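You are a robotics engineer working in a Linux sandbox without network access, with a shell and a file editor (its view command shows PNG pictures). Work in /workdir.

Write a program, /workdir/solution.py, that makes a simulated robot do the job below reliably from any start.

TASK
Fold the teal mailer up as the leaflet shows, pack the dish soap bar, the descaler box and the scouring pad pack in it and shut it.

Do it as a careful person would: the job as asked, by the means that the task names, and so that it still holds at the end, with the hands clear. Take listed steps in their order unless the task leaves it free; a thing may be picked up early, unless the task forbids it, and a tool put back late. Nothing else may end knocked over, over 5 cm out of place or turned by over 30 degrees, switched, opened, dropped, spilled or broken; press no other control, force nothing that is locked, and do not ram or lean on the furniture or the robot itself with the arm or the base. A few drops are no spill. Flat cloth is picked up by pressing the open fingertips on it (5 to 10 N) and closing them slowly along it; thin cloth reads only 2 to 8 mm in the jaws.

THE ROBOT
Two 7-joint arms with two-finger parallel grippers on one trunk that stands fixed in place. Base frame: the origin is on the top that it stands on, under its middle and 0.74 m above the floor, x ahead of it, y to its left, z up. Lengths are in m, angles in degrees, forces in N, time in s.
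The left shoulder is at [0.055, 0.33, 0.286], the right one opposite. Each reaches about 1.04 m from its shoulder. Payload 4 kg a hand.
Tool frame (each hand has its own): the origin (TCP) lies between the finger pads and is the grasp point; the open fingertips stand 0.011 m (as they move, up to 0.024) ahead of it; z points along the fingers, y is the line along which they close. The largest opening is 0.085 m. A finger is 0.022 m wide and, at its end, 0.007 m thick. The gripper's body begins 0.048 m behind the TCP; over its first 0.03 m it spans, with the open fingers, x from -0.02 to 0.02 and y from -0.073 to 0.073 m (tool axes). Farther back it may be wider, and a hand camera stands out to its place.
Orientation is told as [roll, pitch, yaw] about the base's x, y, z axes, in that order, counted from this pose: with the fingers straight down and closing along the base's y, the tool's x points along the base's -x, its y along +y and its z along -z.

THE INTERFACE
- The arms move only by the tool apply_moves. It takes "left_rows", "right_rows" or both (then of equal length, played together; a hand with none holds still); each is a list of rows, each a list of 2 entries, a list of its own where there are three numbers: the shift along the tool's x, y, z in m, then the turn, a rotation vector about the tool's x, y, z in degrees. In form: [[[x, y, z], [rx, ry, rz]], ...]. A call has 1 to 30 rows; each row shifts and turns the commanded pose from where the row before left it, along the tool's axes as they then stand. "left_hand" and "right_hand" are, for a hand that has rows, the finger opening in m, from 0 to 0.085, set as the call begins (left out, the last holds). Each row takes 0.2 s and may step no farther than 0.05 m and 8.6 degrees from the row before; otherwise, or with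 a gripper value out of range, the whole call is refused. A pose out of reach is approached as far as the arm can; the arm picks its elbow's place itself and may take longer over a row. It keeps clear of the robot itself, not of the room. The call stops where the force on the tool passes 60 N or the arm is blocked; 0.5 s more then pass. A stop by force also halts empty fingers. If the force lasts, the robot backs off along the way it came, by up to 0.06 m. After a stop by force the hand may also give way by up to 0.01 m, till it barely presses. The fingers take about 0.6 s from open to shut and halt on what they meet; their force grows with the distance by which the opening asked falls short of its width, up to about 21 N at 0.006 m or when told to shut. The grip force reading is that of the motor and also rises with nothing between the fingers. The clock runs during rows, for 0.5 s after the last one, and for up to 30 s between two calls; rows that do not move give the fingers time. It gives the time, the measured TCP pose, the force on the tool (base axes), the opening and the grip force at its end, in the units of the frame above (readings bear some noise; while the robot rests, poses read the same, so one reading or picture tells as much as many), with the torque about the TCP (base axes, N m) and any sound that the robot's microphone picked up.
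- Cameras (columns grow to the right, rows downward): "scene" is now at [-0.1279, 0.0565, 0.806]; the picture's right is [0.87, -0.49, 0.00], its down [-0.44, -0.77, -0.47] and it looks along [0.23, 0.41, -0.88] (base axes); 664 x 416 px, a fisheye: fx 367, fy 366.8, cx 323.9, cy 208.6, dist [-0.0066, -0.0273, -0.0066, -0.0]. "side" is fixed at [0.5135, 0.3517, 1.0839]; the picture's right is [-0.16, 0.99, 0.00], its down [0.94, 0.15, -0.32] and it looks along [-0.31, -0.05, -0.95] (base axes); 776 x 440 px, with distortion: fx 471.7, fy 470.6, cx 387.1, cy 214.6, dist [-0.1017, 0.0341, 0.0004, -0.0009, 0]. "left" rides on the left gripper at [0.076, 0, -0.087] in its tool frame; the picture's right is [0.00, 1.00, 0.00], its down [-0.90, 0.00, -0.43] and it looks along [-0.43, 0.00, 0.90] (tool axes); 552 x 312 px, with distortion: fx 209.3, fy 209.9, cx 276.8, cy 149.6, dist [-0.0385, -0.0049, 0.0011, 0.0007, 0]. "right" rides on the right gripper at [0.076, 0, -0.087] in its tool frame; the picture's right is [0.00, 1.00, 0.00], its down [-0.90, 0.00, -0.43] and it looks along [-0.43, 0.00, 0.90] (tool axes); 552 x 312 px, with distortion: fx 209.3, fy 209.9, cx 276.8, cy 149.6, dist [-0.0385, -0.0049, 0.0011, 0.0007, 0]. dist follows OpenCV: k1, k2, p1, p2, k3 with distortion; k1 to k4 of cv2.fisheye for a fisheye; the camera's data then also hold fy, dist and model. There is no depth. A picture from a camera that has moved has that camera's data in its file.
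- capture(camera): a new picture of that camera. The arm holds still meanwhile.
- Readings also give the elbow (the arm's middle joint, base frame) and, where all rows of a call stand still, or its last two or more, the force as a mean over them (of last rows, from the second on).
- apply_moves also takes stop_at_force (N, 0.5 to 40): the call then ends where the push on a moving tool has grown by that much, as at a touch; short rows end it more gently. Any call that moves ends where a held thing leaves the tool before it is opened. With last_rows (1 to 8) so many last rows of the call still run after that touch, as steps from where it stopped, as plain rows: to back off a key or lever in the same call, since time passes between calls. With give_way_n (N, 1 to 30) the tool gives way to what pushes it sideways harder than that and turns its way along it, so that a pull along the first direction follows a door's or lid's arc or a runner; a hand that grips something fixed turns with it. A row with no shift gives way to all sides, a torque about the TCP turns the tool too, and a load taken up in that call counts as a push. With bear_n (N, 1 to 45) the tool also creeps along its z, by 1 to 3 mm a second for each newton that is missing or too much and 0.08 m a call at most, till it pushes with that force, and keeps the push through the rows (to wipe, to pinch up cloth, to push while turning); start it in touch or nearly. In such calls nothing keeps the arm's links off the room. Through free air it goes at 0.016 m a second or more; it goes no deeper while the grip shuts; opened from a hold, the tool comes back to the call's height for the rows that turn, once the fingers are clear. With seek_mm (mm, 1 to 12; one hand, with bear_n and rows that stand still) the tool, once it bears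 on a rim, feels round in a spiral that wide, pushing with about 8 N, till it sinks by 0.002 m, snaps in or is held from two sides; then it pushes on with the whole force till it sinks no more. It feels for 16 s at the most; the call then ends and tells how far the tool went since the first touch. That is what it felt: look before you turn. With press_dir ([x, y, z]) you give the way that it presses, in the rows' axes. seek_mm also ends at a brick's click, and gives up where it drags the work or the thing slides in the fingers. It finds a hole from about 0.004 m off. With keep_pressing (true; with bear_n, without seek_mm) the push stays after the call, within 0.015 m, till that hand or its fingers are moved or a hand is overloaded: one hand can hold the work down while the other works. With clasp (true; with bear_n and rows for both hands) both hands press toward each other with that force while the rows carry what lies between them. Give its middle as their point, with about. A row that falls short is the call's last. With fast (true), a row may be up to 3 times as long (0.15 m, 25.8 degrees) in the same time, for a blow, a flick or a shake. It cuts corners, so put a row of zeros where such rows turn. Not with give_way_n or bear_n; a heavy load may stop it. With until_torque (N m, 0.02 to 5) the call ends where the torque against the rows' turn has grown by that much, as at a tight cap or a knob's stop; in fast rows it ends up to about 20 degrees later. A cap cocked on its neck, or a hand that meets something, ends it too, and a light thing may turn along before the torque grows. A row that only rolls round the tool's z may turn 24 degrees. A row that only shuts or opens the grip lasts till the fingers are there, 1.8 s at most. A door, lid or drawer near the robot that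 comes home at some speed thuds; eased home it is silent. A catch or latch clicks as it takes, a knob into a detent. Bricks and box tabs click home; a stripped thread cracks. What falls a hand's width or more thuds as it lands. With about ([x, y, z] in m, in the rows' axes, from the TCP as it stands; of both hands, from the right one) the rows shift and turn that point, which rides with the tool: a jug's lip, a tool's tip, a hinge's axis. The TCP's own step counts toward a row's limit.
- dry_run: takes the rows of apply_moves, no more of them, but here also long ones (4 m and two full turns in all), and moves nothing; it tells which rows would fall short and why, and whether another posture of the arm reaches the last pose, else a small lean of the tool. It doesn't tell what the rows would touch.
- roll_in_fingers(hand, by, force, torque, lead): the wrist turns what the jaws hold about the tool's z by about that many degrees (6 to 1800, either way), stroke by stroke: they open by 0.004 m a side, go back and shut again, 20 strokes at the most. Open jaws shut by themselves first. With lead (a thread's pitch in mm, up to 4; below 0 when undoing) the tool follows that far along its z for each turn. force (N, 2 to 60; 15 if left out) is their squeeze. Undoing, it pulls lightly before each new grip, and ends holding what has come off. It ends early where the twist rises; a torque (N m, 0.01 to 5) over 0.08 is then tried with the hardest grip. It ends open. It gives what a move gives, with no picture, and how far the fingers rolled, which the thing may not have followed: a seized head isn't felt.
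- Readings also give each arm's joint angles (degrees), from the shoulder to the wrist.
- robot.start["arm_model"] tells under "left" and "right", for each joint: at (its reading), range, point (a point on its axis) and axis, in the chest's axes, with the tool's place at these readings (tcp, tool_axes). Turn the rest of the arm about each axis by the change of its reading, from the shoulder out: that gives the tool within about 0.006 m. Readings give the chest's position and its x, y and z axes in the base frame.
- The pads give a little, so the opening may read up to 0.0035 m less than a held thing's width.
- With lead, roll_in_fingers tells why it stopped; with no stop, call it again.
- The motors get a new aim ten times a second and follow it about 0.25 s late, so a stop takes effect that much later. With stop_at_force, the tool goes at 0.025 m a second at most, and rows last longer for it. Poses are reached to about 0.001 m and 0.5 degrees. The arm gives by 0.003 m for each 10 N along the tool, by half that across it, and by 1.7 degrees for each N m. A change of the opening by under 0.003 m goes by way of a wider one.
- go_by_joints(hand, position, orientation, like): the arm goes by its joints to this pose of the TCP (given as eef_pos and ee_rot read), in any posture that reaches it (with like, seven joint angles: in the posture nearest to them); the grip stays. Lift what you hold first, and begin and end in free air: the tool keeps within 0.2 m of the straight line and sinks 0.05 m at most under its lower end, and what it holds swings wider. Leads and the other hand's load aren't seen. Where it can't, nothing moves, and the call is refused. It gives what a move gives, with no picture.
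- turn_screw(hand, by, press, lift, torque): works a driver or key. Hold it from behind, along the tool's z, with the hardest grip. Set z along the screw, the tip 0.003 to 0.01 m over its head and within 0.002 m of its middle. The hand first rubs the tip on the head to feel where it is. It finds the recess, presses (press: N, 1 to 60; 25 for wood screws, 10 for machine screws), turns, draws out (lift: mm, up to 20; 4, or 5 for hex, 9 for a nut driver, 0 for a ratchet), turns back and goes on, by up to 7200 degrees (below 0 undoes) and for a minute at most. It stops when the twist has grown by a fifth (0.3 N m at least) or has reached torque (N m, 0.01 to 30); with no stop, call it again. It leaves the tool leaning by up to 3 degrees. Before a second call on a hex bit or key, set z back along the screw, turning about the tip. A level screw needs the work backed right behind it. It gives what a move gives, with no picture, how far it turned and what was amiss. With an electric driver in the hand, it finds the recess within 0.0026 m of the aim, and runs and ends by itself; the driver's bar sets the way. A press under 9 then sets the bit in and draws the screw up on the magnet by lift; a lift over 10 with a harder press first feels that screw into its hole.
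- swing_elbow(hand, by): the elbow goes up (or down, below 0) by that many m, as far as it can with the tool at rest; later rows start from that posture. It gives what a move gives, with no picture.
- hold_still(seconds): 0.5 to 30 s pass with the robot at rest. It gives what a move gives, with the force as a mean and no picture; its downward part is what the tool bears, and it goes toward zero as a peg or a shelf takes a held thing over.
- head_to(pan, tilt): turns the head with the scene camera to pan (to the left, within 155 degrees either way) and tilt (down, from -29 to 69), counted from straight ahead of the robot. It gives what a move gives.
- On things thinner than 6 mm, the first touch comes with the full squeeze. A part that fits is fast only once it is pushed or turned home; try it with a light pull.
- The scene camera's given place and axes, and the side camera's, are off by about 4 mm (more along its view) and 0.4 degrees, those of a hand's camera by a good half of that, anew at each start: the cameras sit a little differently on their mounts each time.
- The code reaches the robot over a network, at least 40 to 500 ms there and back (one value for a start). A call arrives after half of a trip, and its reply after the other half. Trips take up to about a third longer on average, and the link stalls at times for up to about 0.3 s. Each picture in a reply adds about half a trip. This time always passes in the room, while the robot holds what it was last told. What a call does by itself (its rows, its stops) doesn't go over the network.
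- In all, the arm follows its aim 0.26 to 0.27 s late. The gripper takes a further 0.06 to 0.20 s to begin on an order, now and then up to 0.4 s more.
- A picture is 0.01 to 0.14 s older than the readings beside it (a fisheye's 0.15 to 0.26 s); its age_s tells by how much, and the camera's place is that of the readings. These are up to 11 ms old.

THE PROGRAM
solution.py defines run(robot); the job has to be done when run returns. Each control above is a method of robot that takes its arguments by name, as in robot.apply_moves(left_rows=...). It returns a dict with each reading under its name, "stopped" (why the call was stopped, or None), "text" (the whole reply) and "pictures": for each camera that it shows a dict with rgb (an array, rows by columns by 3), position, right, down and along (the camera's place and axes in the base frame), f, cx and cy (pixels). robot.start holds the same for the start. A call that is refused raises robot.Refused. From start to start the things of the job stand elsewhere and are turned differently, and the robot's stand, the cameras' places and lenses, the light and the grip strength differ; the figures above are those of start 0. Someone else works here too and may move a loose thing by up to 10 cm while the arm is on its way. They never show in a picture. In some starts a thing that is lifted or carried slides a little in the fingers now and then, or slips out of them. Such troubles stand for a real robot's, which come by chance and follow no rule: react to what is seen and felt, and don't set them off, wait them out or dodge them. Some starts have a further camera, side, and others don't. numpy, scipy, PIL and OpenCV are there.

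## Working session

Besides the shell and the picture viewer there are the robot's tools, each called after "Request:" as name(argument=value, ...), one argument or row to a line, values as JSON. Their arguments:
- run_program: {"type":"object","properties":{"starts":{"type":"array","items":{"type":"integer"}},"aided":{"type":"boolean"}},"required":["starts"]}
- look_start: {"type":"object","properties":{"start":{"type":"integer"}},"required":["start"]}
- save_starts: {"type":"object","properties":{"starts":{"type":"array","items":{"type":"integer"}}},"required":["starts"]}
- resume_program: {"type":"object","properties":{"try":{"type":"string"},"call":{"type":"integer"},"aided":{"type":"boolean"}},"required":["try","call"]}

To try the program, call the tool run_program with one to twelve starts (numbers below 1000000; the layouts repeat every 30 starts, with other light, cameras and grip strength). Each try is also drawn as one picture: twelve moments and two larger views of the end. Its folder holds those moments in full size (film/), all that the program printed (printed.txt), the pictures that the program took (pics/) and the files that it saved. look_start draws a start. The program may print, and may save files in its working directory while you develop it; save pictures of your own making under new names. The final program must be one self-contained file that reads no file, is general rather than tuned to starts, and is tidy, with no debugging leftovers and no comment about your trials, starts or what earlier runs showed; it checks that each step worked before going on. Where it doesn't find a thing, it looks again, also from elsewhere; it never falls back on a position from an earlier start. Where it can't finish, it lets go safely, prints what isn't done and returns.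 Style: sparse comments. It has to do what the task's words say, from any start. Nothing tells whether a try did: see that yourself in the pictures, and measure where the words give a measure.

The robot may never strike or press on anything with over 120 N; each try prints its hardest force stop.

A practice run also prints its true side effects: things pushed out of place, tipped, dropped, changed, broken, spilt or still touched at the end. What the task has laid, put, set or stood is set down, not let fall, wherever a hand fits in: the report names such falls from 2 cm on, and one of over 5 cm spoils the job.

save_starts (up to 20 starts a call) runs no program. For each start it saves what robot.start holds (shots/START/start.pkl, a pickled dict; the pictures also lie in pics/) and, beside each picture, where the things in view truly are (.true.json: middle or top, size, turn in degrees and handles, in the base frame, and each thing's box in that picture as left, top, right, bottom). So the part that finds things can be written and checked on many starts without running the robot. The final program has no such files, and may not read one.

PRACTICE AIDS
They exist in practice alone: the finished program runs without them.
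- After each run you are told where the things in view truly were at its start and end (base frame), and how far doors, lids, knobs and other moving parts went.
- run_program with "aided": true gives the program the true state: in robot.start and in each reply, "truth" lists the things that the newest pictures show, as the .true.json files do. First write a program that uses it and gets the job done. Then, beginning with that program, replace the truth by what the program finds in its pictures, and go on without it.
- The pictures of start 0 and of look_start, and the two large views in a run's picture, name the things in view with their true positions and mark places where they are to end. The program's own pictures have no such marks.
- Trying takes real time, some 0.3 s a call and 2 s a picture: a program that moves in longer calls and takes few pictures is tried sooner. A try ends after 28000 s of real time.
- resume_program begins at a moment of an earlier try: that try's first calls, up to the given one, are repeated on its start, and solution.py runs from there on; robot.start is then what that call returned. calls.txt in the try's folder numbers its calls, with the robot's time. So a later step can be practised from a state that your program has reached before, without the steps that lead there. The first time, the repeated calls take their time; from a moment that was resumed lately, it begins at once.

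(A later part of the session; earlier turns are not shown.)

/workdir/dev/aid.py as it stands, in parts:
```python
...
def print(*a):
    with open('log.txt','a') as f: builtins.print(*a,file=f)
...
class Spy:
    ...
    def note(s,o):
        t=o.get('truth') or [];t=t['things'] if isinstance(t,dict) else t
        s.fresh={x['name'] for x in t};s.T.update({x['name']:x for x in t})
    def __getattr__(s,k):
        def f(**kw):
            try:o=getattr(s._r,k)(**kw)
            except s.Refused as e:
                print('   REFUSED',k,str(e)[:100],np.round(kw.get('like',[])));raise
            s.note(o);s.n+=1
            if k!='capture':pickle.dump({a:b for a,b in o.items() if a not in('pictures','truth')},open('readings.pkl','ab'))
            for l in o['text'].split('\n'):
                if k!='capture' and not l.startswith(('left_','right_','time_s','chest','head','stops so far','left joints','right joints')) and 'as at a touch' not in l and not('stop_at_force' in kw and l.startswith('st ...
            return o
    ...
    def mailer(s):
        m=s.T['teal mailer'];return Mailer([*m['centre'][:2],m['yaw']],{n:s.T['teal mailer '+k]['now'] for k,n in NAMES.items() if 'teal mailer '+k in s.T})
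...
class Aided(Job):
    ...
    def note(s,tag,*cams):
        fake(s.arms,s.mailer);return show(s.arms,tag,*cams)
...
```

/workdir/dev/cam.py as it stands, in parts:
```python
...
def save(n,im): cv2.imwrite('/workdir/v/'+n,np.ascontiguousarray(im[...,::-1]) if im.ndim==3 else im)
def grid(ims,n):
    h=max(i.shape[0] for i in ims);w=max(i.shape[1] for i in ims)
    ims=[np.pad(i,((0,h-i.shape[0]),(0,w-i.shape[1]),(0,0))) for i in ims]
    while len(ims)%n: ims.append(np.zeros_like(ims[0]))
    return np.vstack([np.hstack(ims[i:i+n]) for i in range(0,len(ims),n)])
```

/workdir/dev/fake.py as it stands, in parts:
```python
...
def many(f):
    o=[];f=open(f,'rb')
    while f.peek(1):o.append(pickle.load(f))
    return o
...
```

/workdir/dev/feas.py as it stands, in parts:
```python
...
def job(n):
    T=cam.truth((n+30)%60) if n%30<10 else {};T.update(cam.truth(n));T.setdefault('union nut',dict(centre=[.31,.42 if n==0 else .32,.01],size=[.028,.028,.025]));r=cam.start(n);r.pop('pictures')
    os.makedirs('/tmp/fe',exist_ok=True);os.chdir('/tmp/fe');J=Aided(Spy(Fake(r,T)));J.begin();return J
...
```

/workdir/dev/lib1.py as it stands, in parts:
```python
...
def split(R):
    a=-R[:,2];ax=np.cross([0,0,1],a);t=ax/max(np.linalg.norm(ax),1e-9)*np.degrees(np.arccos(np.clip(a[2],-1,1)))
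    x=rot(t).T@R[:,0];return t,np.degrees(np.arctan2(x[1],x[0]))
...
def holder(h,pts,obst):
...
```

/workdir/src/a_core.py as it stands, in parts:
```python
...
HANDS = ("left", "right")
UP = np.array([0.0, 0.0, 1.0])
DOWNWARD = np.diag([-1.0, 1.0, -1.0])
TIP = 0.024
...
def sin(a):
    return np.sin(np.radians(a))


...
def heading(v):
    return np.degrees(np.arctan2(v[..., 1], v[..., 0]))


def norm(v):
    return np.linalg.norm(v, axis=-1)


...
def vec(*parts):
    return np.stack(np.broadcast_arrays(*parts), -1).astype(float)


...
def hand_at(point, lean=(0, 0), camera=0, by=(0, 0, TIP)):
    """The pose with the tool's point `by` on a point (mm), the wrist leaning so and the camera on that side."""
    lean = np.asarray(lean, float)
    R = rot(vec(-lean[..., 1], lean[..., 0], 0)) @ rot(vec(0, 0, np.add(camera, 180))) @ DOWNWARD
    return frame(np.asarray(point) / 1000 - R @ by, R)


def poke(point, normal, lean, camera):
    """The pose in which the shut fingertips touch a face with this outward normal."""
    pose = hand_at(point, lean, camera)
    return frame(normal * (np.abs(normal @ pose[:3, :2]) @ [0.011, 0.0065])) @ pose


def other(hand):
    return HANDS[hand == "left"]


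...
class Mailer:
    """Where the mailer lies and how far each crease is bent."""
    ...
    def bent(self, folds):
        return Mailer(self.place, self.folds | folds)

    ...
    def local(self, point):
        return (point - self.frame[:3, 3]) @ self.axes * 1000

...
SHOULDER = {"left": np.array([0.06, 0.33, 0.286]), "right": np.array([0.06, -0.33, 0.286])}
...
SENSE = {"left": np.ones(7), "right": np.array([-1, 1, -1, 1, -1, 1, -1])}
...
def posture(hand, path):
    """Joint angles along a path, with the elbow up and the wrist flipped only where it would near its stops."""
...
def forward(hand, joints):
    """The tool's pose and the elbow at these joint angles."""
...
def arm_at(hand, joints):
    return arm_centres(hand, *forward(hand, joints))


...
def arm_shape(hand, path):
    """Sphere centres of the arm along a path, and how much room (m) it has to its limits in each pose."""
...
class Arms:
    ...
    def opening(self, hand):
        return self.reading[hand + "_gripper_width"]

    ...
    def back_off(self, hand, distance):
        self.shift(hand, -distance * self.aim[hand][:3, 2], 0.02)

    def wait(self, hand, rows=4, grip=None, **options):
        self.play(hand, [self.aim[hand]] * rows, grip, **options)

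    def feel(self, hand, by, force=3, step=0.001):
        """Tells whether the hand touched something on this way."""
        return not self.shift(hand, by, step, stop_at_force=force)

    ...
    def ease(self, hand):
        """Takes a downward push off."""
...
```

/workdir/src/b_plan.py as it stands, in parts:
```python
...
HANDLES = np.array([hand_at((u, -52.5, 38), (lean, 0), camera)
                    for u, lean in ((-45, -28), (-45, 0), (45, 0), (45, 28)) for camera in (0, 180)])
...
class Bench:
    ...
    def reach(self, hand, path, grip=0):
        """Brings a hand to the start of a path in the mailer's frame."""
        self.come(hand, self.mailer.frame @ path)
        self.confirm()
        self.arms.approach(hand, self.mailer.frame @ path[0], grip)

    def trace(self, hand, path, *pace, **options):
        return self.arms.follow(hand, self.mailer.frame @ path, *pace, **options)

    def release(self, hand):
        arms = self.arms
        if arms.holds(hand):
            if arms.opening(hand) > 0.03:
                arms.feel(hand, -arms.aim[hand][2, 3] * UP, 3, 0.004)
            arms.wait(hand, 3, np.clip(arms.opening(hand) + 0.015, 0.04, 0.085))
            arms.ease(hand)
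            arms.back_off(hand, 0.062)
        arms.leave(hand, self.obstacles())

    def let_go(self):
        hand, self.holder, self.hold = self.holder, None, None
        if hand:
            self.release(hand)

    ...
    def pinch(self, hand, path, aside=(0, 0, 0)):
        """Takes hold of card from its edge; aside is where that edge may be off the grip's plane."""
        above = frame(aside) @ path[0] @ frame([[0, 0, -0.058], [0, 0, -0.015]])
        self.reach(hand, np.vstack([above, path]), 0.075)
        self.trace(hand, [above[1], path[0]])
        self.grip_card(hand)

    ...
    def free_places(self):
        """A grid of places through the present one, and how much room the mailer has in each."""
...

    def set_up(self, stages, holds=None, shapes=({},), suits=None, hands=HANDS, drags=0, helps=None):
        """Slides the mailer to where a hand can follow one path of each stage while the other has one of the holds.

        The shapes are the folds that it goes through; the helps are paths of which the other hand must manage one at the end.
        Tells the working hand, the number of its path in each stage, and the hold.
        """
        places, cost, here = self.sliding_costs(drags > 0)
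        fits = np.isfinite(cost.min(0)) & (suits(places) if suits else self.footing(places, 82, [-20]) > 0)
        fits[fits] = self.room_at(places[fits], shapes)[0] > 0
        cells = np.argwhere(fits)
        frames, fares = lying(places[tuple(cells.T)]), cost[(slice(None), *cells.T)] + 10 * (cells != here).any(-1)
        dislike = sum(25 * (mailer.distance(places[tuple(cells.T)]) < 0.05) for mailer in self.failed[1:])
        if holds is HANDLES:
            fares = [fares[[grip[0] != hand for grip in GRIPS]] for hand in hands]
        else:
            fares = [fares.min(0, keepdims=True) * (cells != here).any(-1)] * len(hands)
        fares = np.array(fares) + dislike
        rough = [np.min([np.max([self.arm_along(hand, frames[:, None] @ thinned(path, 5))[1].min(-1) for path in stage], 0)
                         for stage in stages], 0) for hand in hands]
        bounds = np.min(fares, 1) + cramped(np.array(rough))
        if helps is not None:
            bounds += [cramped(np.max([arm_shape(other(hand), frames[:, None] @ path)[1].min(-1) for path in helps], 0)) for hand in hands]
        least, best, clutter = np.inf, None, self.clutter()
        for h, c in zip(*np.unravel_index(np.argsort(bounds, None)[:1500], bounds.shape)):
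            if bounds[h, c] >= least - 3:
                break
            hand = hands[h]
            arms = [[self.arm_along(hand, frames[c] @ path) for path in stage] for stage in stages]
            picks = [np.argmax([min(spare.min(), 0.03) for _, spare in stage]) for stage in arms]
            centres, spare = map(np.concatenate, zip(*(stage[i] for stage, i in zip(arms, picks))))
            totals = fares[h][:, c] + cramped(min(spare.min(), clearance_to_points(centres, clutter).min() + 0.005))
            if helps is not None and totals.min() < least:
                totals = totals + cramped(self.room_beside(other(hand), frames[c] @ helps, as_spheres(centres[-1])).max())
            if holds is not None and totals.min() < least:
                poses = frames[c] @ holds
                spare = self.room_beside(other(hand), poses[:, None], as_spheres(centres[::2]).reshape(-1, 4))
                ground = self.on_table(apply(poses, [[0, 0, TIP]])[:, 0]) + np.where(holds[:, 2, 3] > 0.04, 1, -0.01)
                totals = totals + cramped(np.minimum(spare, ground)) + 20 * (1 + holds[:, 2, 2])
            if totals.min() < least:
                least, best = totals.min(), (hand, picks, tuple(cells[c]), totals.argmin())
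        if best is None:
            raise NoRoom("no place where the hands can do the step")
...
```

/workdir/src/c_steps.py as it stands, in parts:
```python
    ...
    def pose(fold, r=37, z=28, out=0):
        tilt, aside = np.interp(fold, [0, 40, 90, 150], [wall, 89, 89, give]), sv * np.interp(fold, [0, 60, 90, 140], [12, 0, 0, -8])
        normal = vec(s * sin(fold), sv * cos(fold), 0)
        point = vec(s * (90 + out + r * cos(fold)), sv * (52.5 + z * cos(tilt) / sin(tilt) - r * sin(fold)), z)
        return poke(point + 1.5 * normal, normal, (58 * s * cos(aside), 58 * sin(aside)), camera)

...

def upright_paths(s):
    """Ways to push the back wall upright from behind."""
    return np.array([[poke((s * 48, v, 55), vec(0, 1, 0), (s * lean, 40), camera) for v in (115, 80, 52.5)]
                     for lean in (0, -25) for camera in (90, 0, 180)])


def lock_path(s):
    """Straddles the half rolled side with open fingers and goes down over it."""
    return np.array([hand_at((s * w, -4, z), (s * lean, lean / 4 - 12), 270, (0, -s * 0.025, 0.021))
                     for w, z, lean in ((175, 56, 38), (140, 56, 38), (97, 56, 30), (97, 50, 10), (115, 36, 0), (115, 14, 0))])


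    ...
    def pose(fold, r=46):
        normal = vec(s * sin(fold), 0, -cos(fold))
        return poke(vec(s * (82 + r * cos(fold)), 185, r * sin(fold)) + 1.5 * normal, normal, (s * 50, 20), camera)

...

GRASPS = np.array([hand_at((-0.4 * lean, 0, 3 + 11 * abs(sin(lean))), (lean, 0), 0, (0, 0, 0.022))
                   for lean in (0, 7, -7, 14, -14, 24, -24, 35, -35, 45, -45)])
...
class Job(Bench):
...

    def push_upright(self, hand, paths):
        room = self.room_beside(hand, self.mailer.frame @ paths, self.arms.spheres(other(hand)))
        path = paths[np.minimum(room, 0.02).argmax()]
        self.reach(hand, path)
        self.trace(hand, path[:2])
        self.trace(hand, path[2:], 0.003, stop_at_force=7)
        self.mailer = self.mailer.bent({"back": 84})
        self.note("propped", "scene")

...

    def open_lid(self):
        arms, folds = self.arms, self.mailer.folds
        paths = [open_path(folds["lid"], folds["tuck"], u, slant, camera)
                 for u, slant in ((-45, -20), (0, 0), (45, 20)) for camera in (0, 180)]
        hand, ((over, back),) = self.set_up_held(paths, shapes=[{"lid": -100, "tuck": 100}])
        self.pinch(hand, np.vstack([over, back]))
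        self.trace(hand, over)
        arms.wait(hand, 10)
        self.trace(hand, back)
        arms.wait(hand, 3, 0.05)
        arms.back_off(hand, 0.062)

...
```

```bash
cd /workdir && cat > /tmp/q.py <<'E'
import sys;sys.path.insert(0,'/workdir/dev');sys.argv=['x']
from fake import *
def M(l):S=Spy.__new__(Spy);S.T=l['truth'];return Spy.mailer(S)
for d in sorted(glob.glob('/workdir/runs/06[0-2]*')):
    if not os.path.exists(d+'/looks.pkl'):continue
    try:L=many(d+'/looks.pkl')
    except Exception:continue
    R=many(d+'/readings.pkl');A=[round(M(l).folds['back']) for l in L if l['doing'] in('raising the back wall','folding the ears in','rolling a side')]
    L=[l for l in L if l['doing']=='locking a side']
    if not L:continue
    for r in R:
        if r['time_s']<L[0]['reading']['time_s']:continue
        l0=[l for l in L if l['reading']['time_s']<=r['time_s']][-1];m=M(l0);h=other(l0['holder']) if l0['holder'] else None
        if not h:continue
        Q=Rotation.from_euler('xyz',r[h+'_ee_rot'],degrees=True).as_matrix()@DOWNWARD;p=m.local(r[h+'_eef_pos']+Q[:,2]*TIP)
        if 45<p[1]<72 and p[2]<70 and 30<p[0]<75:
            l1=[l for l in L if l['reading']['time_s']>r['time_s']]
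            print(d[-11:],[a for a in A if a>5][:8],'be',round(m.folds['back ear',1]),'ba',round(m.folds['back']),'tip',np.round(p).astype(int),'cam',round(heading(m.axes.T@Q[:,0])),'F',np.round(r[h+'_wrist_force']@m.axes),'->',round(M(l1[0]).folds['back'],1),round(l1[0]['reading']['time_s']-r['time_s']),'s');break
E
python3 /tmp/q.py
```

```text
060_start16 [57, 85, 85, 79, 73, 73, 73, 73] be 84 ba 72 tip [63 60 55] cam -4 F [1. 2. 1.] -> 84.2 12 s
060_start19 [73, 83, 82, 77, 83, 81, 81, 72] be 83 ba 74 tip [62 62 55] cam 95 F [0. 1. 2.] -> 74.9 21 s
060_start29 [73, 83, 83, 77, 82, 81, 81, 72] be 82 ba 72 tip [61 63 55] cam 95 F [-0.  1.  0.] -> 77.5 17 s
/060_start3 [73, 83, 81, 75, 72, 73, 73, 73] be 83 ba 74 tip [62 59 55] cam -4 F [1. 1. 0.] -> 81.3 14 s
/060_start4 [75, 85, 85, 79, 73, 73, 74, 73] be 84 ba 74 tip [62 58 55] cam -4 F [ 1.  1. -1.] -> 85.1 12 s
061_start30 [73, 83, 82, 75, 83, 80, 80, 72] be 82 ba 73 tip [61 62 56] cam 95 F [0. 1. 0.] -> 78.7 13 s
061_start33 [76, 85, 84, 76, 70, 72, 73, 74] be 82 ba 74 tip [62 60 56] cam -4 F [1. 2. 0.] -> 81.5 12 s
061_start34 [76, 85, 84, 76, 67, 70, 73, 74] be 80 ba 68 tip [63 59 55] cam -4 F [-1.  2.  2.] -> 78.3 10 s
061_start39 [75, 85, 84, 77, 73, 73, 74, 75] be 82 ba 76 tip [62 60 55] cam -4 F [2. 2. 0.] -> 84.3 11 s
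061_start49 [76, 85, 85, 76, 69, 70, 73, 72] be 78 ba 66 tip [61 59 55] cam -4 F [1. 2. 1.] -> 76.5 19 s
061_start51 [77, 86, 85, 78, 69, 69, 69, 74] be 82 ba 73 tip [62 59 55] cam -4 F [-1.  2.  0.] -> 80.8 11 s
061_start55 [77, 85, 85, 78, 70, 71, 73, 73] be 82 ba 75 tip [62 59 57] cam -4 F [2. 1. 1.] -> 84.4 13 s
061_start59 [75, 85, 85, 76, 70, 71, 73, 72] be 82 ba 75 tip [62 60 55] cam -4 F [0. 2. 0.] -> 83.9 12 s
062_start61 [73, 83, 82, 75, 72, 73, 74, 74] be 82 ba 75 tip [48 60 54] cam 90 F [0. 0. 0.] -> 76.2 17 s
062_start63 [74, 84, 81, 75, 72, 73, 73, 74] be 83 ba 74 tip [48 61 56] cam 90 F [-0.  1.  0.] -> 77.8 18 s
062_start65 [75, 84, 82, 76, 83, 81, 81, 71] be 84 ba 74 tip [48 61 55] cam 90 F [-1.  1. -1.] -> 73.7 18 s
062_start71 [74, 84, 83, 76, 73, 73, 74, 74] be 84 ba 74 tip [49 58 56] cam 0 F [-1.  1. -1.] -> 82.9 16 s
062_start73 [74, 84, 82, 76, 83, 80, 80, 72] be 83 ba 73 tip [49 64 59] cam 90 F [5. 8. 5.] -> 79.5 18 s
062_start76 [72, 83, 82, 74, 72, 72, 74, 74] be 82 ba 74 tip [48 57 55] cam 0 F [ 0.  1. -0.] -> 82.9 12 s
062_start79 [74, 83, 83, 75, 72, 73, 74, 73] be 82 ba 74 tip [48 58 55] cam 0 F [-0.  2.  1.] -> 75.5 17 s
062_start81 [74, 83, 82, 76, 70, 72, 72, 72] be 84 ba 73 tip [48 61 55] cam 90 F [0. 1. 1.] -> 76.4 17 s
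062_start82 [72, 83, 82, 75, 73, 73, 74, 74] be 83 ba 74 tip [48 67 59] cam 90 F [ 3. 10.  8.] -> 79.3 18 s
062_start86 [74, 84, 83, 75, 83, 82, 82, 74] be 84 ba 74 tip [49 57 55] cam 0 F [0. 2. 1.] -> 83.4 15 s
062_start89 [73, 83, 83, 75, 72, 73, 74, 74] be 82 ba 74 tip [49 57 55] cam 0 F [1. 0. 0.] -> 76.7 13 s
```

```bash
cd /workdir
python3 - <<'E'
p='src/b_plan.py';s=open(p).read()
s=s.replace(", drags=0, helps=None):",", drags=0):").replace('''        The shapes are the folds that it goes through; the helps are paths of which the other hand must manage one at the end.
        Tells the working hand, the number of its path in each stage, and the hold.
''','''        The shapes are the folds that it goes through. Tells that hand, the number of its path in each stage, and the hold.
''')
a=s.index("        if helps is not None:\n");b=s.index("        least, best, clutter")
s=s[:a]+s[b:]
a=s.index("            if helps is not None and");b=s.index("            if holds is not None and totals")
s=s[:a]+s[b:]
s=s.replace('''                arms.feel(hand, -arms.aim[hand][2, 3] * UP, 3, 0.004)
            arms.wait(hand, 3, np.clip(arms.opening(hand) + 0.015, 0.04, 0.085))
            arms.ease(hand)
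''','''                arms.feel(hand, -arms.aim[hand][2, 3] * UP, 3, 0.004)
            arms.ease(hand)
            arms.wait(hand, 3, np.clip(arms.opening(hand) + 0.015, 0.04, 0.085))
''')
open(p,'w').write(s)
p='src/c_steps.py';s=open(p).read()
a=s.index("    def push_upright");b=s.index("    def open_lid")
s=s[:a]+'''    def hold_by_ear(self, hand, hold):
        self.let_go()
        self.pinch(hand, [hold], (0, 0.009, 0))
        self.holder, self.hold = hand, hold
        self.mailer = self.mailer.bent({"back": 90, ("back ear", -1): 0})
        for grip in (0.008, 0):
            self.arms.wait(hand, 7, grip, bear_n=14, keep_pressing=True, press_dir=(-hold[2, :3]).tolist())

    def lock_side(self, s):
        """The tabs latch only with the back wall upright, and until one side is locked it takes a hand to keep it so."""
        arms, lock, uprights = self.arms, lock_path(s), upright_paths(s)
        if s == 1 and len(self.failed) % 3 < 2:
            hand, _, hold = self.set_up([[lock]], EAR_HOLDS)
            self.hold_by_ear(other(hand), hold)
        else:
            hand, (pick, _), _ = self.set_up([uprights, [lock]], HANDLES)
            self.reach(hand, uprights[pick])
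            self.trace(hand, uprights[pick], 0.006)
            arms.wait(hand)
            self.trace(hand, uprights[pick, :1])
            self.mailer = self.mailer.bent({"back": 86})
        self.reach(hand, lock, 0.05)
        self.trace(hand, lock[1:-1], 0.01, 4)
        arms.wait(hand, 4, 0.018)
        clicks = arms.clicks
        self.trace(hand, lock[-1:], 0.005)
        for push, grip in ((6, None), (6, 0.008), (18, None), (32, None), (43, None)):
            arms.wait(hand, 10, grip, bear_n=push)
            self.note("g%.1f z%.1f" % (arms.opening(hand) * 1000, arms.pose(hand)[2, 3] * 1000 - 24), *["scene"][:grip is not None])
            if arms.clicks > clicks or push > 6 and arms.opening(hand) > 0.0105:
                break
        arms.wait(hand, 3, 0.025)
        arms.ease(hand)
        arms.back_off(hand, 0.08)

'''+s[b:]
a=s.index("def upright_paths");b=s.index("def lock_path")
s=s[:a]+'''def upright_paths(s):
    """Ways to push the back wall upright from behind."""
    return np.array([[poke((s * 48, v, 55), vec(0, 1, 0), (0, 40), camera) for v in (115, 52.5)] for camera in (90, 0, 180)])


'''+s[b:]
s=s.replace("GRASPS = ","EAR_HOLDS = np.array([hand_at((-118, 52.5, 4.5 + 11 * sin(lean)), (-lean, 0), 180) for lean in (40, 45)])\nGRASPS = ",1)
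open(p,'w').write(s)
E
dev/mk e31
```

```text
(no output)
```

Request:
resume_program(
  try="062_start86",
  call=280,
  aided=true,
)

```text
start 86: the program ran to its end; ended at 640 s after 48 calls; force stops 0; side effects: sink parcel left back ear is still touched; sink parcel left side is still touched; picture: runs/065_start86/film.png
truly, at the start (base frame, m): teal mailer middle [0.258, -0.312, 0.002], turned 117.0 degrees; dish soap bar middle [0.238, 0.13, 0.009], turned 102.0 degrees; teal mailer inside top [0.255, -0.314, 0.003], turned 117.0 degrees; descaler box middle [0.283, 0.277, 0.008], turned -48.0 degrees; scouring pad pack middle [0.007, 0.231, 0.008], turned -176.0 degrees; teal mailer left front ear middle [0.387, -0.375, 0.002], turned to -0.0 degrees (shut 90.0, open 0.0); teal mailer front wall middle [0.338, -0.273, 0.002], turned to -0.0 degrees (shut 90.0, open 0.0); union nut middle [0.31, 0.12, 0.013], turned 92.0 degrees; teal mailer left outer wall middle [0.317, -0.429, 0.002], turned to -0.0 degrees (shut 90.0, open 0.0); teal mailer left wall top middle [0.334, -0.464, 0.002], turned to 0.0 degrees (shut 90.0, open 0.0); teal mailer right front ear middle [0.286, -0.172, 0.002], turned to -0.0 degrees (shut 90.0, open 0.0); teal mailer left inner wall middle [0.352, -0.499, 0.002], turned to 0.0 degrees (shut 90.0, open 0.0); teal mailer left back ear middle [0.231, -0.453, 0.002], turned to 0.0 degrees (shut 90.0, open 0.0); teal mailer right outer wall middle [0.2, -0.196, 0.002], turned to -0.0 degrees (shut 90.0, open 0.0); teal mailer back wall middle [0.179, -0.352, 0.002], turned to -0.0 degrees (shut 90.0, open 0.0); teal mailer right wall top middle [0.182, -0.161, 0.002], turned to 0.0 degrees (shut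 90.0, open 0.0)
truly, at the end (base frame, m): teal mailer middle [0.307, -0.215, 0.002], turned 91.0 degrees; dish soap bar middle [0.238, 0.13, 0.009], turned 102.0 degrees; teal mailer inside top [0.303, -0.215, 0.003], turned 91.0 degrees; descaler box middle [0.283, 0.277, 0.008], turned -48.0 degrees; scouring pad pack middle [0.007, 0.231, 0.008], turned -176.0 degrees; teal mailer left back ear middle [0.256, -0.329, 0.036], turned to -2.0 degrees (shut 90.0, open 0.0); teal mailer left outer wall middle [0.31, -0.345, 0.002], turned to 0.2 degrees (shut 90.0, open 0.0); teal mailer left wall top middle [0.31, -0.385, 0.002], turned to 0.7 degrees (shut 90.0, open 0.0); teal mailer left inner wall middle [0.311, -0.424, 0.002], turned to 0.4 degrees (shut 90.0, open 0.0); teal mailer left lid wing middle [0.257, -0.325, 0.125], turned to -0.4 degrees (shut 90.0, open 0.0); teal mailer left front ear middle [0.37, -0.327, 0.036], turned to -10.4 degrees (shut 90.0, open 0.0); teal mailer back wall middle [0.255, -0.216, 0.039], turned to 89.7 degrees (shut 90.0, open 0.0); teal mailer lid middle [0.255, -0.216, 0.126], turned to 0.6 degrees (shut 90.0, open 0.0); teal mailer front wall middle [0.364, -0.214, 0.038], turned to 84.0 degrees (shut 90.0, open 0.0); teal mailer tuck flap middle [0.248, -0.217, 0.209], turned to -12.0 degrees (shut 90.0, open 0.0); teal mailer right lid wing middle [0.253, -0.108, 0.125], turned to 0.1 degrees (shut 90.0, open 0.0)
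truly, parts that move: teal mailer left front ear turns from 90 (shut) to 0 (open) degrees: -0 at the start, -10.5 to -0 on the way, -10.4 at the end; teal mailer front wall turns from 90 (shut) to 0 (open) degrees: -0 at the start, -0 to 89.8 on the way, 84 at the end; teal mailer left outer wall turns from 90 (shut) to 0 (open) degrees: -0 at the start, -0 to 0.2 on the way, 0.2 at the end; teal mailer left wall top turns from 90 (shut) to 0 (open) degrees: 0 at the start, 0 to 0.8 on the way, 0.7 at the end; teal mailer right front ear turns from 90 (shut) to 0 (open) degrees: -0 at the start, -0 to 89.9 on the way, 89.4 at the end; teal mailer left inner wall turns from 90 (shut) to 0 (open) degrees: 0 at the start, 0 to 0.4 on the way, 0.4 at the end; teal mailer left back ear turns from 90 (shut) to 0 (open) degrees: 0 at the start, -6.5 to 0 on the way, -2 at the end; teal mailer right outer wall turns from 90 (shut) to 0 (open) degrees: -0 at the start, -0 to 90.3 on the way, 89.7 at the end
```

```bash
cd /workdir; dev/lg 86; echo; dev/lg 68 1,22; echo; dev/lg 89 1,300 | sed -n '/creasing/,$p' | head -30
```

```text
carry right 5 [ 0.31 -0.217 89. ]
set_up l 310 -217 89 [0] 0.086 (([-133., 52., 30.]), ([-0.64, -0. ]), 180)
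 see #19 t582 M310,-217,89 fr=84 ba=74 tu=-12 fe+=88 be+=84 t+=32 i+=53 fe-=-10 be-=-6
 see #31 t605 M308,-215,91 ba=90 be+=86 s+=48 be-=-2
g18.3 z8.9 #36 t620 l0.1,0.0,5.3 R-1.4,-2.6,15.3 M308,-215,91 fe+=90 be+=90 s+=90 t+=68 i+=106
g9.2 z9.2 #38 t624 l1.0,-0.3,6.2 R-1.3,-2.1,14.7 M307,-215,91 i+=111
 >> heard: click, click
g9.7 z7.3 #39 t627 l3.9,-0.4,16.5 R-1.4,-2.4,15.1 M307,-215,91 t+=80 i+=100
DONE

== raising the front wall
drag [ 0.194 -0.199 61. ] [ 0.101 -0.17 61. ]
aside descaler box [ 0.48 0.28 300. ]
aside scouring pad pack [0.24 0.22 0. ]
aside dish soap bar [0.33 0.4 0. ]
raising the front wall: there is no room for it
raising the front wall: there is no room for it
raising the front wall: there is no room for it
raising the front wall: there is no room for it
Trouble('it failed again and again') [('run', 1368), ('work', 1228), ('do', 1341), ('do', 1225)]

== creasing the tuck
carry left 2 [ 0.29 -0.411 134. ]
set_up r 290 -411 134 [1] 0.08 (([ 56., -52., 59.]), ([ 0.47, -0. ]), 180)
 see #660 t1208 M290,-412,134 ba=84 li=-56 tu=72
== packing the dish soap bar
carry left 9 [ 0.315 -0.312 458. ]
set_up l 315 -312 98 [0] 0.026 None
 >> the left wrist leant on something, up to 27 N
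 >> the left upper arm leant on something, up to 15 N
 >> the left upper arm leant on something, up to 42 N
 >> hardest press of base, trunk or arm so far: 36 N
packing the dish soap bar: the fingers met something above the dish soap bar
 >> the left upper arm leant on something, up to 14 N
 >> hardest press of base, trunk or arm so far: 36 N
 >> hardest press of base, trunk or arm so far: 36 N
 >> hardest press of base, trunk or arm so far: 36 N
 >> hardest press of base, trunk or arm so far: 36 N
 >> hardest press of base, trunk or arm so far: 36 N
 >> hardest press of base, trunk or arm so far: 36 N
 >> hardest press of base, trunk or arm so far: 36 N
 >> hardest press of base, trunk or arm so far: 36 N
 >> hardest press of base, trunk or arm so far: 36 N
 >> hardest press of base, trunk or arm so far: 36 N
 >> hardest press of base, trunk or arm so far: 36 N
 >> hardest press of base, trunk or arm so far: 36 N
 >> hardest press of base, trunk or arm so far: 36 N
 >> hardest press of base, trunk or arm so far: 36 N
 >> the left wrist leant on something, up to 33 N
 >> hardest press of base, trunk or arm so far: 36 N
 >> the left upper arm leant on something, up to 6 N
```

```bash
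cd /workdir; sed -i "s/'stops so far',/'stops so far','hardest press',/" dev/aid.py; dev/mk e30; grep -v hardest runs/062_start89/log.txt | sed -n '/packing the dish/,$p' | grep -v '^  see' | cut -c1-120 | head -40; cat > /tmp/q.py <<'E'
import sys;sys.path.insert(0,'/workdir/dev');sys.argv=['x']
from feas import *
R=many('/workdir/runs/062_start89/readings.pkl')
for r in R:
    if 'leant' in r['text']:
        c=arm_at('left',r['left_joint angles']);print(r['time_s'],np.round(r['left_eef_pos'],3),'wrist',np.round(c[13],3),'elbow',np.round(r['left_elbow'],3),np.round(r['left_joint angles']),[l[9:20]+l[-5:] for l in r['text'].split('\n') if 'leant' in l])
L=many('/workdir/runs/062_start89/looks.pkl');l=[l for l in L if l['tag']=='thing'][0]
h=[l for l in L if l['tag']=='home'][0]
d=lambda p:cv2.imdecode(p['rgb'],1)
cam.save('a.png',cam.grid([d(h['pics']['scene']),d(l['pics']['left'])],2))
E
python3 /tmp/q.py | head -14
```

```text
== packing the dish soap bar
carry left 9 [  0.315  -0.312 458.   ]
set_up l 315 -312 98 [0] 0.026 None 19.7 s
   >> the left wrist leant on something, up to 27 N
   >> the left upper arm leant on something, up to 15 N
   >> the left upper arm leant on something, up to 42 N
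packing the dish soap bar: the fingers met something above the dish soap bar
   >> the left upper arm leant on something, up to 14 N
set_up l 315 -312 98 [0] 0.026 None 1.2 s
   >> the left wrist leant on something, up to 33 N
   >> the left upper arm leant on something, up to 6 N
   >> the left upper arm leant on something, up to 26 N
packing the dish soap bar: the fingers met something above the dish soap bar
   >> the left upper arm leant on something, up to 19 N
set_up l 315 -312 98 [0] 0.026 None 1.1 s
   >> the left upper arm leant on something, up to 23 N
   >> stopped in row 8 (left hand): the arm was blocked (upper arm on something outside); the commanded pose is now the 
packing the dish soap bar: stopped in row 8 (left hand): the arm was blocked (upper arm on something outside); the comma
carry left 4 [  0.315  -0.262 110.   ]
set_up l 315 -262 110 [0] 0.064 None 21.1 s
   >> the left upper arm leant on something, up to 66 N
   >> stopped in row 8 (left hand): the arm was blocked (upper arm on something outside); the commanded pose is now the 
packing the dish soap bar: stopped in row 8 (left hand): the arm was blocked (upper arm on something outside); the comma
set_up l 315 -263 110 [0] 0.063 None 1.2 s
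   >> the left wrist leant on something, up to 42 N
   >> stopped in row 8 (left hand): the arm was blocked (hand on something outside); the commanded pose is now the measu
packing the dish soap bar: stopped in row 8 (left hand): the arm was blocked (hand on something outside); the commanded 
carry left 4 [  0.34   -0.263 446.   ]
set_up l 340 -263 86 [0] 0.069 None 22.2 s
   >> the left wrist leant on something, up to 43 N
   >> the left upper arm leant on something, up to 8 N
   >> the left upper arm leant on something, up to 32 N
packing the dish soap bar: the fingers met something above the dish soap bar
   >> the left upper arm leant on something, up to 17 N
set_up l 340 -264 86 [0] 0.068 None 2.0 s
   >> the left upper arm leant on something, up to 19 N
   >> stopped in row 8 (left hand): the arm was blocked (upper arm on something outside); the commanded pose is now the 
packing the dish soap bar: stopped in row 8 (left hand): the arm was blocked (upper arm on something outside); the comma
   >> the left upper arm leant on something, up to 13 N
Trouble('it failed again and again') [('run', 1368), ('work', 1243), ('do', 1341), ('do', 1225)]
1254.2 [0.16  0.531 0.106] wrist [0.176 0.547 0.41 ] elbow [0.032 0.487 0.676] [  74.  -23.  124.  139. -143.  -40.   -8.] ['wrist leant 27 N']
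1255.8 [0.154 0.531 0.057] wrist [0.166 0.547 0.361] elbow [0.064 0.538 0.651] [  86.  -30.  140.  143. -126.  -30.  -22.] ['upper arm l 15 N']
1256.8 [0.154 0.531 0.058] wrist [0.166 0.547 0.362] elbow [0.06  0.537 0.653] [  85.  -30.  139.  143. -127.  -30.  -22.] ['upper arm l 42 N']
1258.8 [0.266 0.471 0.187] wrist [0.282 0.497 0.492] elbow [0.065 0.433 0.693] [  84.  -15.  110.  126. -164.  -57.  -12.] ['upper arm l 14 N']
1302.9 [0.161 0.531 0.105] wrist [0.177 0.545 0.409] elbow [0.029 0.492 0.672] [  74.  -24.  123.  139. -142.  -40.  -10.] ['wrist leant 33 N']
1304.5 [0.155 0.532 0.058] wrist [0.169 0.546 0.362] elbow [0.06  0.539 0.652] [  86.  -30.  138.  143. -126.  -30.  -24.] ['upper arm lo 6 N']
1305.6 [0.155 0.532 0.059] wrist [0.17  0.546 0.363] elbow [0.06  0.539 0.652] [  86.  -30.  138.  143. -126.  -30.  -24.] ['upper arm l 26 N']
1307.5 [0.264 0.474 0.188] wrist [0.281 0.498 0.493] elbow [0.062 0.436 0.696] [  83.  -15.  109.  126. -163.  -57.  -13.] ['upper arm l 19 N']
1351.8 [0.168 0.523 0.124] wrist [0.184 0.544 0.425] elbow [-0.026  0.524  0.651] [  63.  -31.  102.  138. -138.  -52.  -20.] ['upper arm l 23 N']
1432.7 [0.161 0.531 0.12 ] wrist [0.182 0.545 0.421] elbow [-0.022  0.522  0.652] [  64.  -31.  104.  138. -136.  -51.  -21.] ['upper arm l 66 N']
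1476.2 [0.162 0.529 0.108] wrist [0.176 0.551 0.412] elbow [0.026 0.489 0.672] [  73.  -24.  122.  138. -144.  -41.   -6.] ['wrist leant 42 N']
1551.8 [0.161 0.531 0.106] wrist [0.177 0.547 0.41 ] elbow [0.034 0.483 0.675] [  75.  -23.  125.  139. -144.  -40.   -7.] ['wrist leant 43 N']
1553.4 [0.156 0.532 0.058] wrist [0.17  0.547 0.362] elbow [0.061 0.538 0.65 ] [  86.  -30.  139.  143. -126.  -30.  -23.] ['upper arm lo 8 N']
1554.5 [0.156 0.532 0.058] wrist [0.169 0.546 0.362] elbow [0.057 0.539 0.652] [  86.  -30.  138.  143. -126.  -30.  -23.] ['upper arm l 32 N']
```

View /workdir/runs/062_start89/film.png

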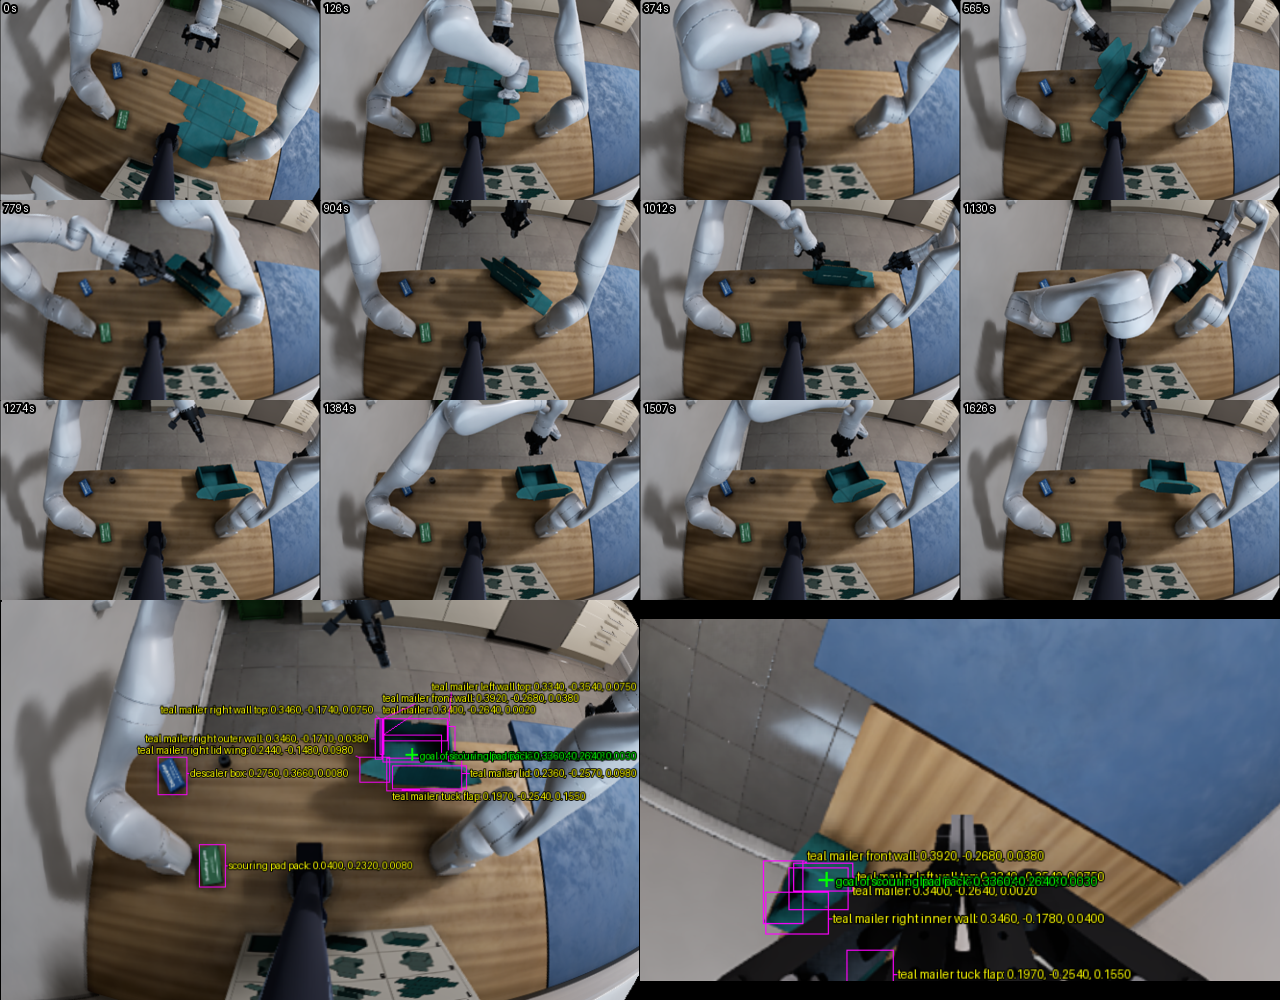

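```bash
cd /workdir && cat > /tmp/q.py <<'E'
import sys;sys.path.insert(0,'/workdir/dev');sys.argv=['x']
from feas import *
o=[]
for d in sorted(glob.glob('/workdir/runs/06[0-2]*')):
    R=many(d+'/readings.pkl');big=[]
    for h in HANDS:
        old=None
        for r in R:
            q=SENSE[h]*r[h+'_joint angles']
            if old is not None and np.abs(q-old).max()<1:continue
            old=q;T,e=forward(h,q);c=arm_shape(h,T[None])[0][0];p=posture(h,T[None])[0]
            o.append((norm(c[18]-e),norm(c[13]-SHOULDER[h]),p[1]))
            if o[-1][0]>.08:big.append((h[0],int(r['time_s']),round(o[-1][0],2),*np.round(q[:3]).astype(int)))
    if big:print(d[-11:],len(big),big[0],max(big,key=lambda b:b[2]),sum('leant' in r['text'] for r in R))
o=np.array(o)
for a,b in((.2,.27),(.27,.3),(.3,.35),(.35,.45),(.45,.6),(.6,.8)):k=(o[:,1]>a)&(o[:,1]<b);print(a,k.sum(),np.round(np.percentile(o[k,0],[50,90,99,100]),3))
for a,b in((-30,5),(5,15),(15,25),(25,40),(40,100)):k=(o[:,2]>a)&(o[:,2]<b);print('dip',a,k.sum(),np.round(np.percentile(o[k,0],[50,90,99,100]),3))
J=job(8);J.mailer=Mailer([.101,-.17,61]);J.things={'union nut':J.things['union nut']}
places,room,here=J.free_places();print(here);print(np.round(places[:12,0,0,0]*1e3));
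for j in range(2,18):print(round(places[0,j,0,1]*1e3),np.round(room[:12,j,0]*1e3).astype(int))
E
python3 /tmp/q.py
```

```text
060_start16 33 ('l', 1, 0.26, 119, -41, 81) ('r', 1383, 0.61, -14, -62, 0) 0
060_start19 14 ('l', 200, 0.11, 91, 46, 35) ('r', 1096, 0.26, -6, 49, 72) 0
060_start29 9 ('l', 150, 0.12, 93, 40, 38) ('l', 483, 0.21, -21, -33, 26) 0
/060_start3 14 ('l', 200, 0.12, 46, 56, -33) ('l', 237, 0.15, 43, 59, -38) 0
/060_start4 24 ('l', 1, 0.13, -39, 21, -75) ('l', 496, 0.24, 134, 52, 63) 0
061_start30 9 ('l', 144, 0.08, 75, 28, 32) ('r', 608, 0.14, -95, 39, -44) 0
061_start33 15 ('l', 193, 0.12, 47, 55, -31) ('l', 196, 0.14, 45, 58, -35) 0
061_start34 45 ('l', 1, 0.32, -112, -45, -60) ('r', 1208, 0.54, -76, -76, -37) 0
061_start39 20 ('l', 1, 0.09, 12, 24, 45) ('r', 1, 0.19, -44, 35, -74) 0
061_start49 9 ('l', 191, 0.11, 91, 45, 35) ('r', 1, 0.22, -121, -31, -74) 0
061_start51 8 ('l', 210, 0.1, 84, 50, 31) ('r', 1, 0.16, 34, 31, 74) 0
061_start55 9 ('l', 412, 0.16, 117, 41, 47) ('l', 427, 0.21, 128, 48, 57) 0
061_start59 18 ('l', 380, 0.16, 116, 41, 46) ('l', 393, 0.19, 126, 46, 54) 0
062_start61 7 ('l', 154, 0.09, 88, 60, 34) ('r', 1, 0.11, -31, 26, -53) 0
062_start63 14 ('l', 194, 0.13, 46, 56, -34) ('l', 197, 0.15, 44, 58, -38) 2
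062_start65 8 ('l', 208, 0.08, 87, 60, 31) ('l', 490, 0.11, 107, 47, 30) 0
062_start68 4 ('l', 73, 0.11, -15, 43, -32) ('l', 73, 0.11, -15, 43, -32) 0
062_start71 14 ('l', 500, 0.1, 99, 38, 30) ('l', 830, 0.19, 8, 50, -49) 0
062_start73 2 ('l', 605, 0.08, 95, 40, 27) ('l', 605, 0.08, 95, 40, 27) 0
062_start76 29 ('l', 1, 0.31, 56, 46, 110) ('l', 1, 0.31, 56, 46, 110) 0
062_start79 20 ('l', 193, 0.11, 91, 46, 35) ('r', 716, 0.62, -97, -63, 5) 0
062_start81 9 ('l', 184, 0.1, 82, 51, 32) ('r', 563, 0.38, -47, -52, -60) 0
062_start82 2 ('l', 425, 0.08, 102, 44, 24) ('r', 1, 0.12, -28, 31, -55) 0
062_start86 8 ('l', 183, 0.09, 88, 46, 29) ('r', 616, 0.45, -63, -50, 19) 0
062_start89 54 ('l', 1, 0.13, 32, 24, 70) ('l', 676, 0.47, 22, -51, 18) 17
0.2 125 [0.014 0.133 0.507 0.621]
0.27 510 [0.017 0.069 0.257 0.543]
0.3 790 [0.012 0.072 0.215 0.495]
0.35 1569 [0.007 0.062 0.206 0.609]
0.45 2781 [0.005 0.043 0.142 0.448]
0.6 1299 [0.004 0.035 0.098 0.131]
dip -30 544 [0.002 0.087 0.402 0.543]
dip 5 778 [0.004 0.022 0.208 0.326]
dip 15 999 [0.006 0.054 0.143 0.3  ]
dip 25 2077 [0.009 0.069 0.187 0.305]
dip 40 2658 [0.006 0.042 0.124 0.27 ]
(2, 13, 0)
[ 51.  76. 101. 126. 151. 176. 201. 226. 251. 276. 301. 326.]
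-445 [-1000   -43   -61   -78   -96  -114  -131  -149  -167  -184  -202  -220]
-420 [-1000   -25   -43   -61   -78   -96  -114  -131  -149  -167  -184  -202]
-395 [-1000    -8   -25   -43   -61   -78   -96  -114  -131  -149  -167  -184]
-370 [-1000    10    -8   -25   -43   -61   -78   -96  -114  -131  -149  -167]
-345 [-1000    28    10    -8   -25   -43   -61   -78   -96  -114  -131  -149]
-320 [-1000    35    28    10    -8   -25   -43   -61   -78   -96  -114  -131]
-295 [-1000    35    35    28    10    -8   -25   -43   -61   -78   -96  -114]
-270 [-1000    35    35    35    28    10    -8   -25   -43   -61   -78   -96]
-245 [-1000    35    35    35    35    28    10    -8   -25   -43   -61   -78]
-220 [-1000    35    35    35    35    29    12    -1    -9   -25   -43   -61]
-195 [-1000    29    35    35    35    12    -5    -9    -9    -9   -25   -43]
-170 [-1000    13    29    35    35    13    -7    -9    -9    -9    -9   -25]
-145 [-1000    -4    12    29    35    25     2    -9    -9    -9    -9    -9]
-120 [-1000    -7    -6    11    29    35    12    -9    -9    -9    -9    -9]
-95 [-1000   -13    -9    -6    11    26     9    -4    -9    -9    -9    -9]
-70 [-1000   -12   -10   -13    -4     9    -7    -9    -9    -9    -9    -9]
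```

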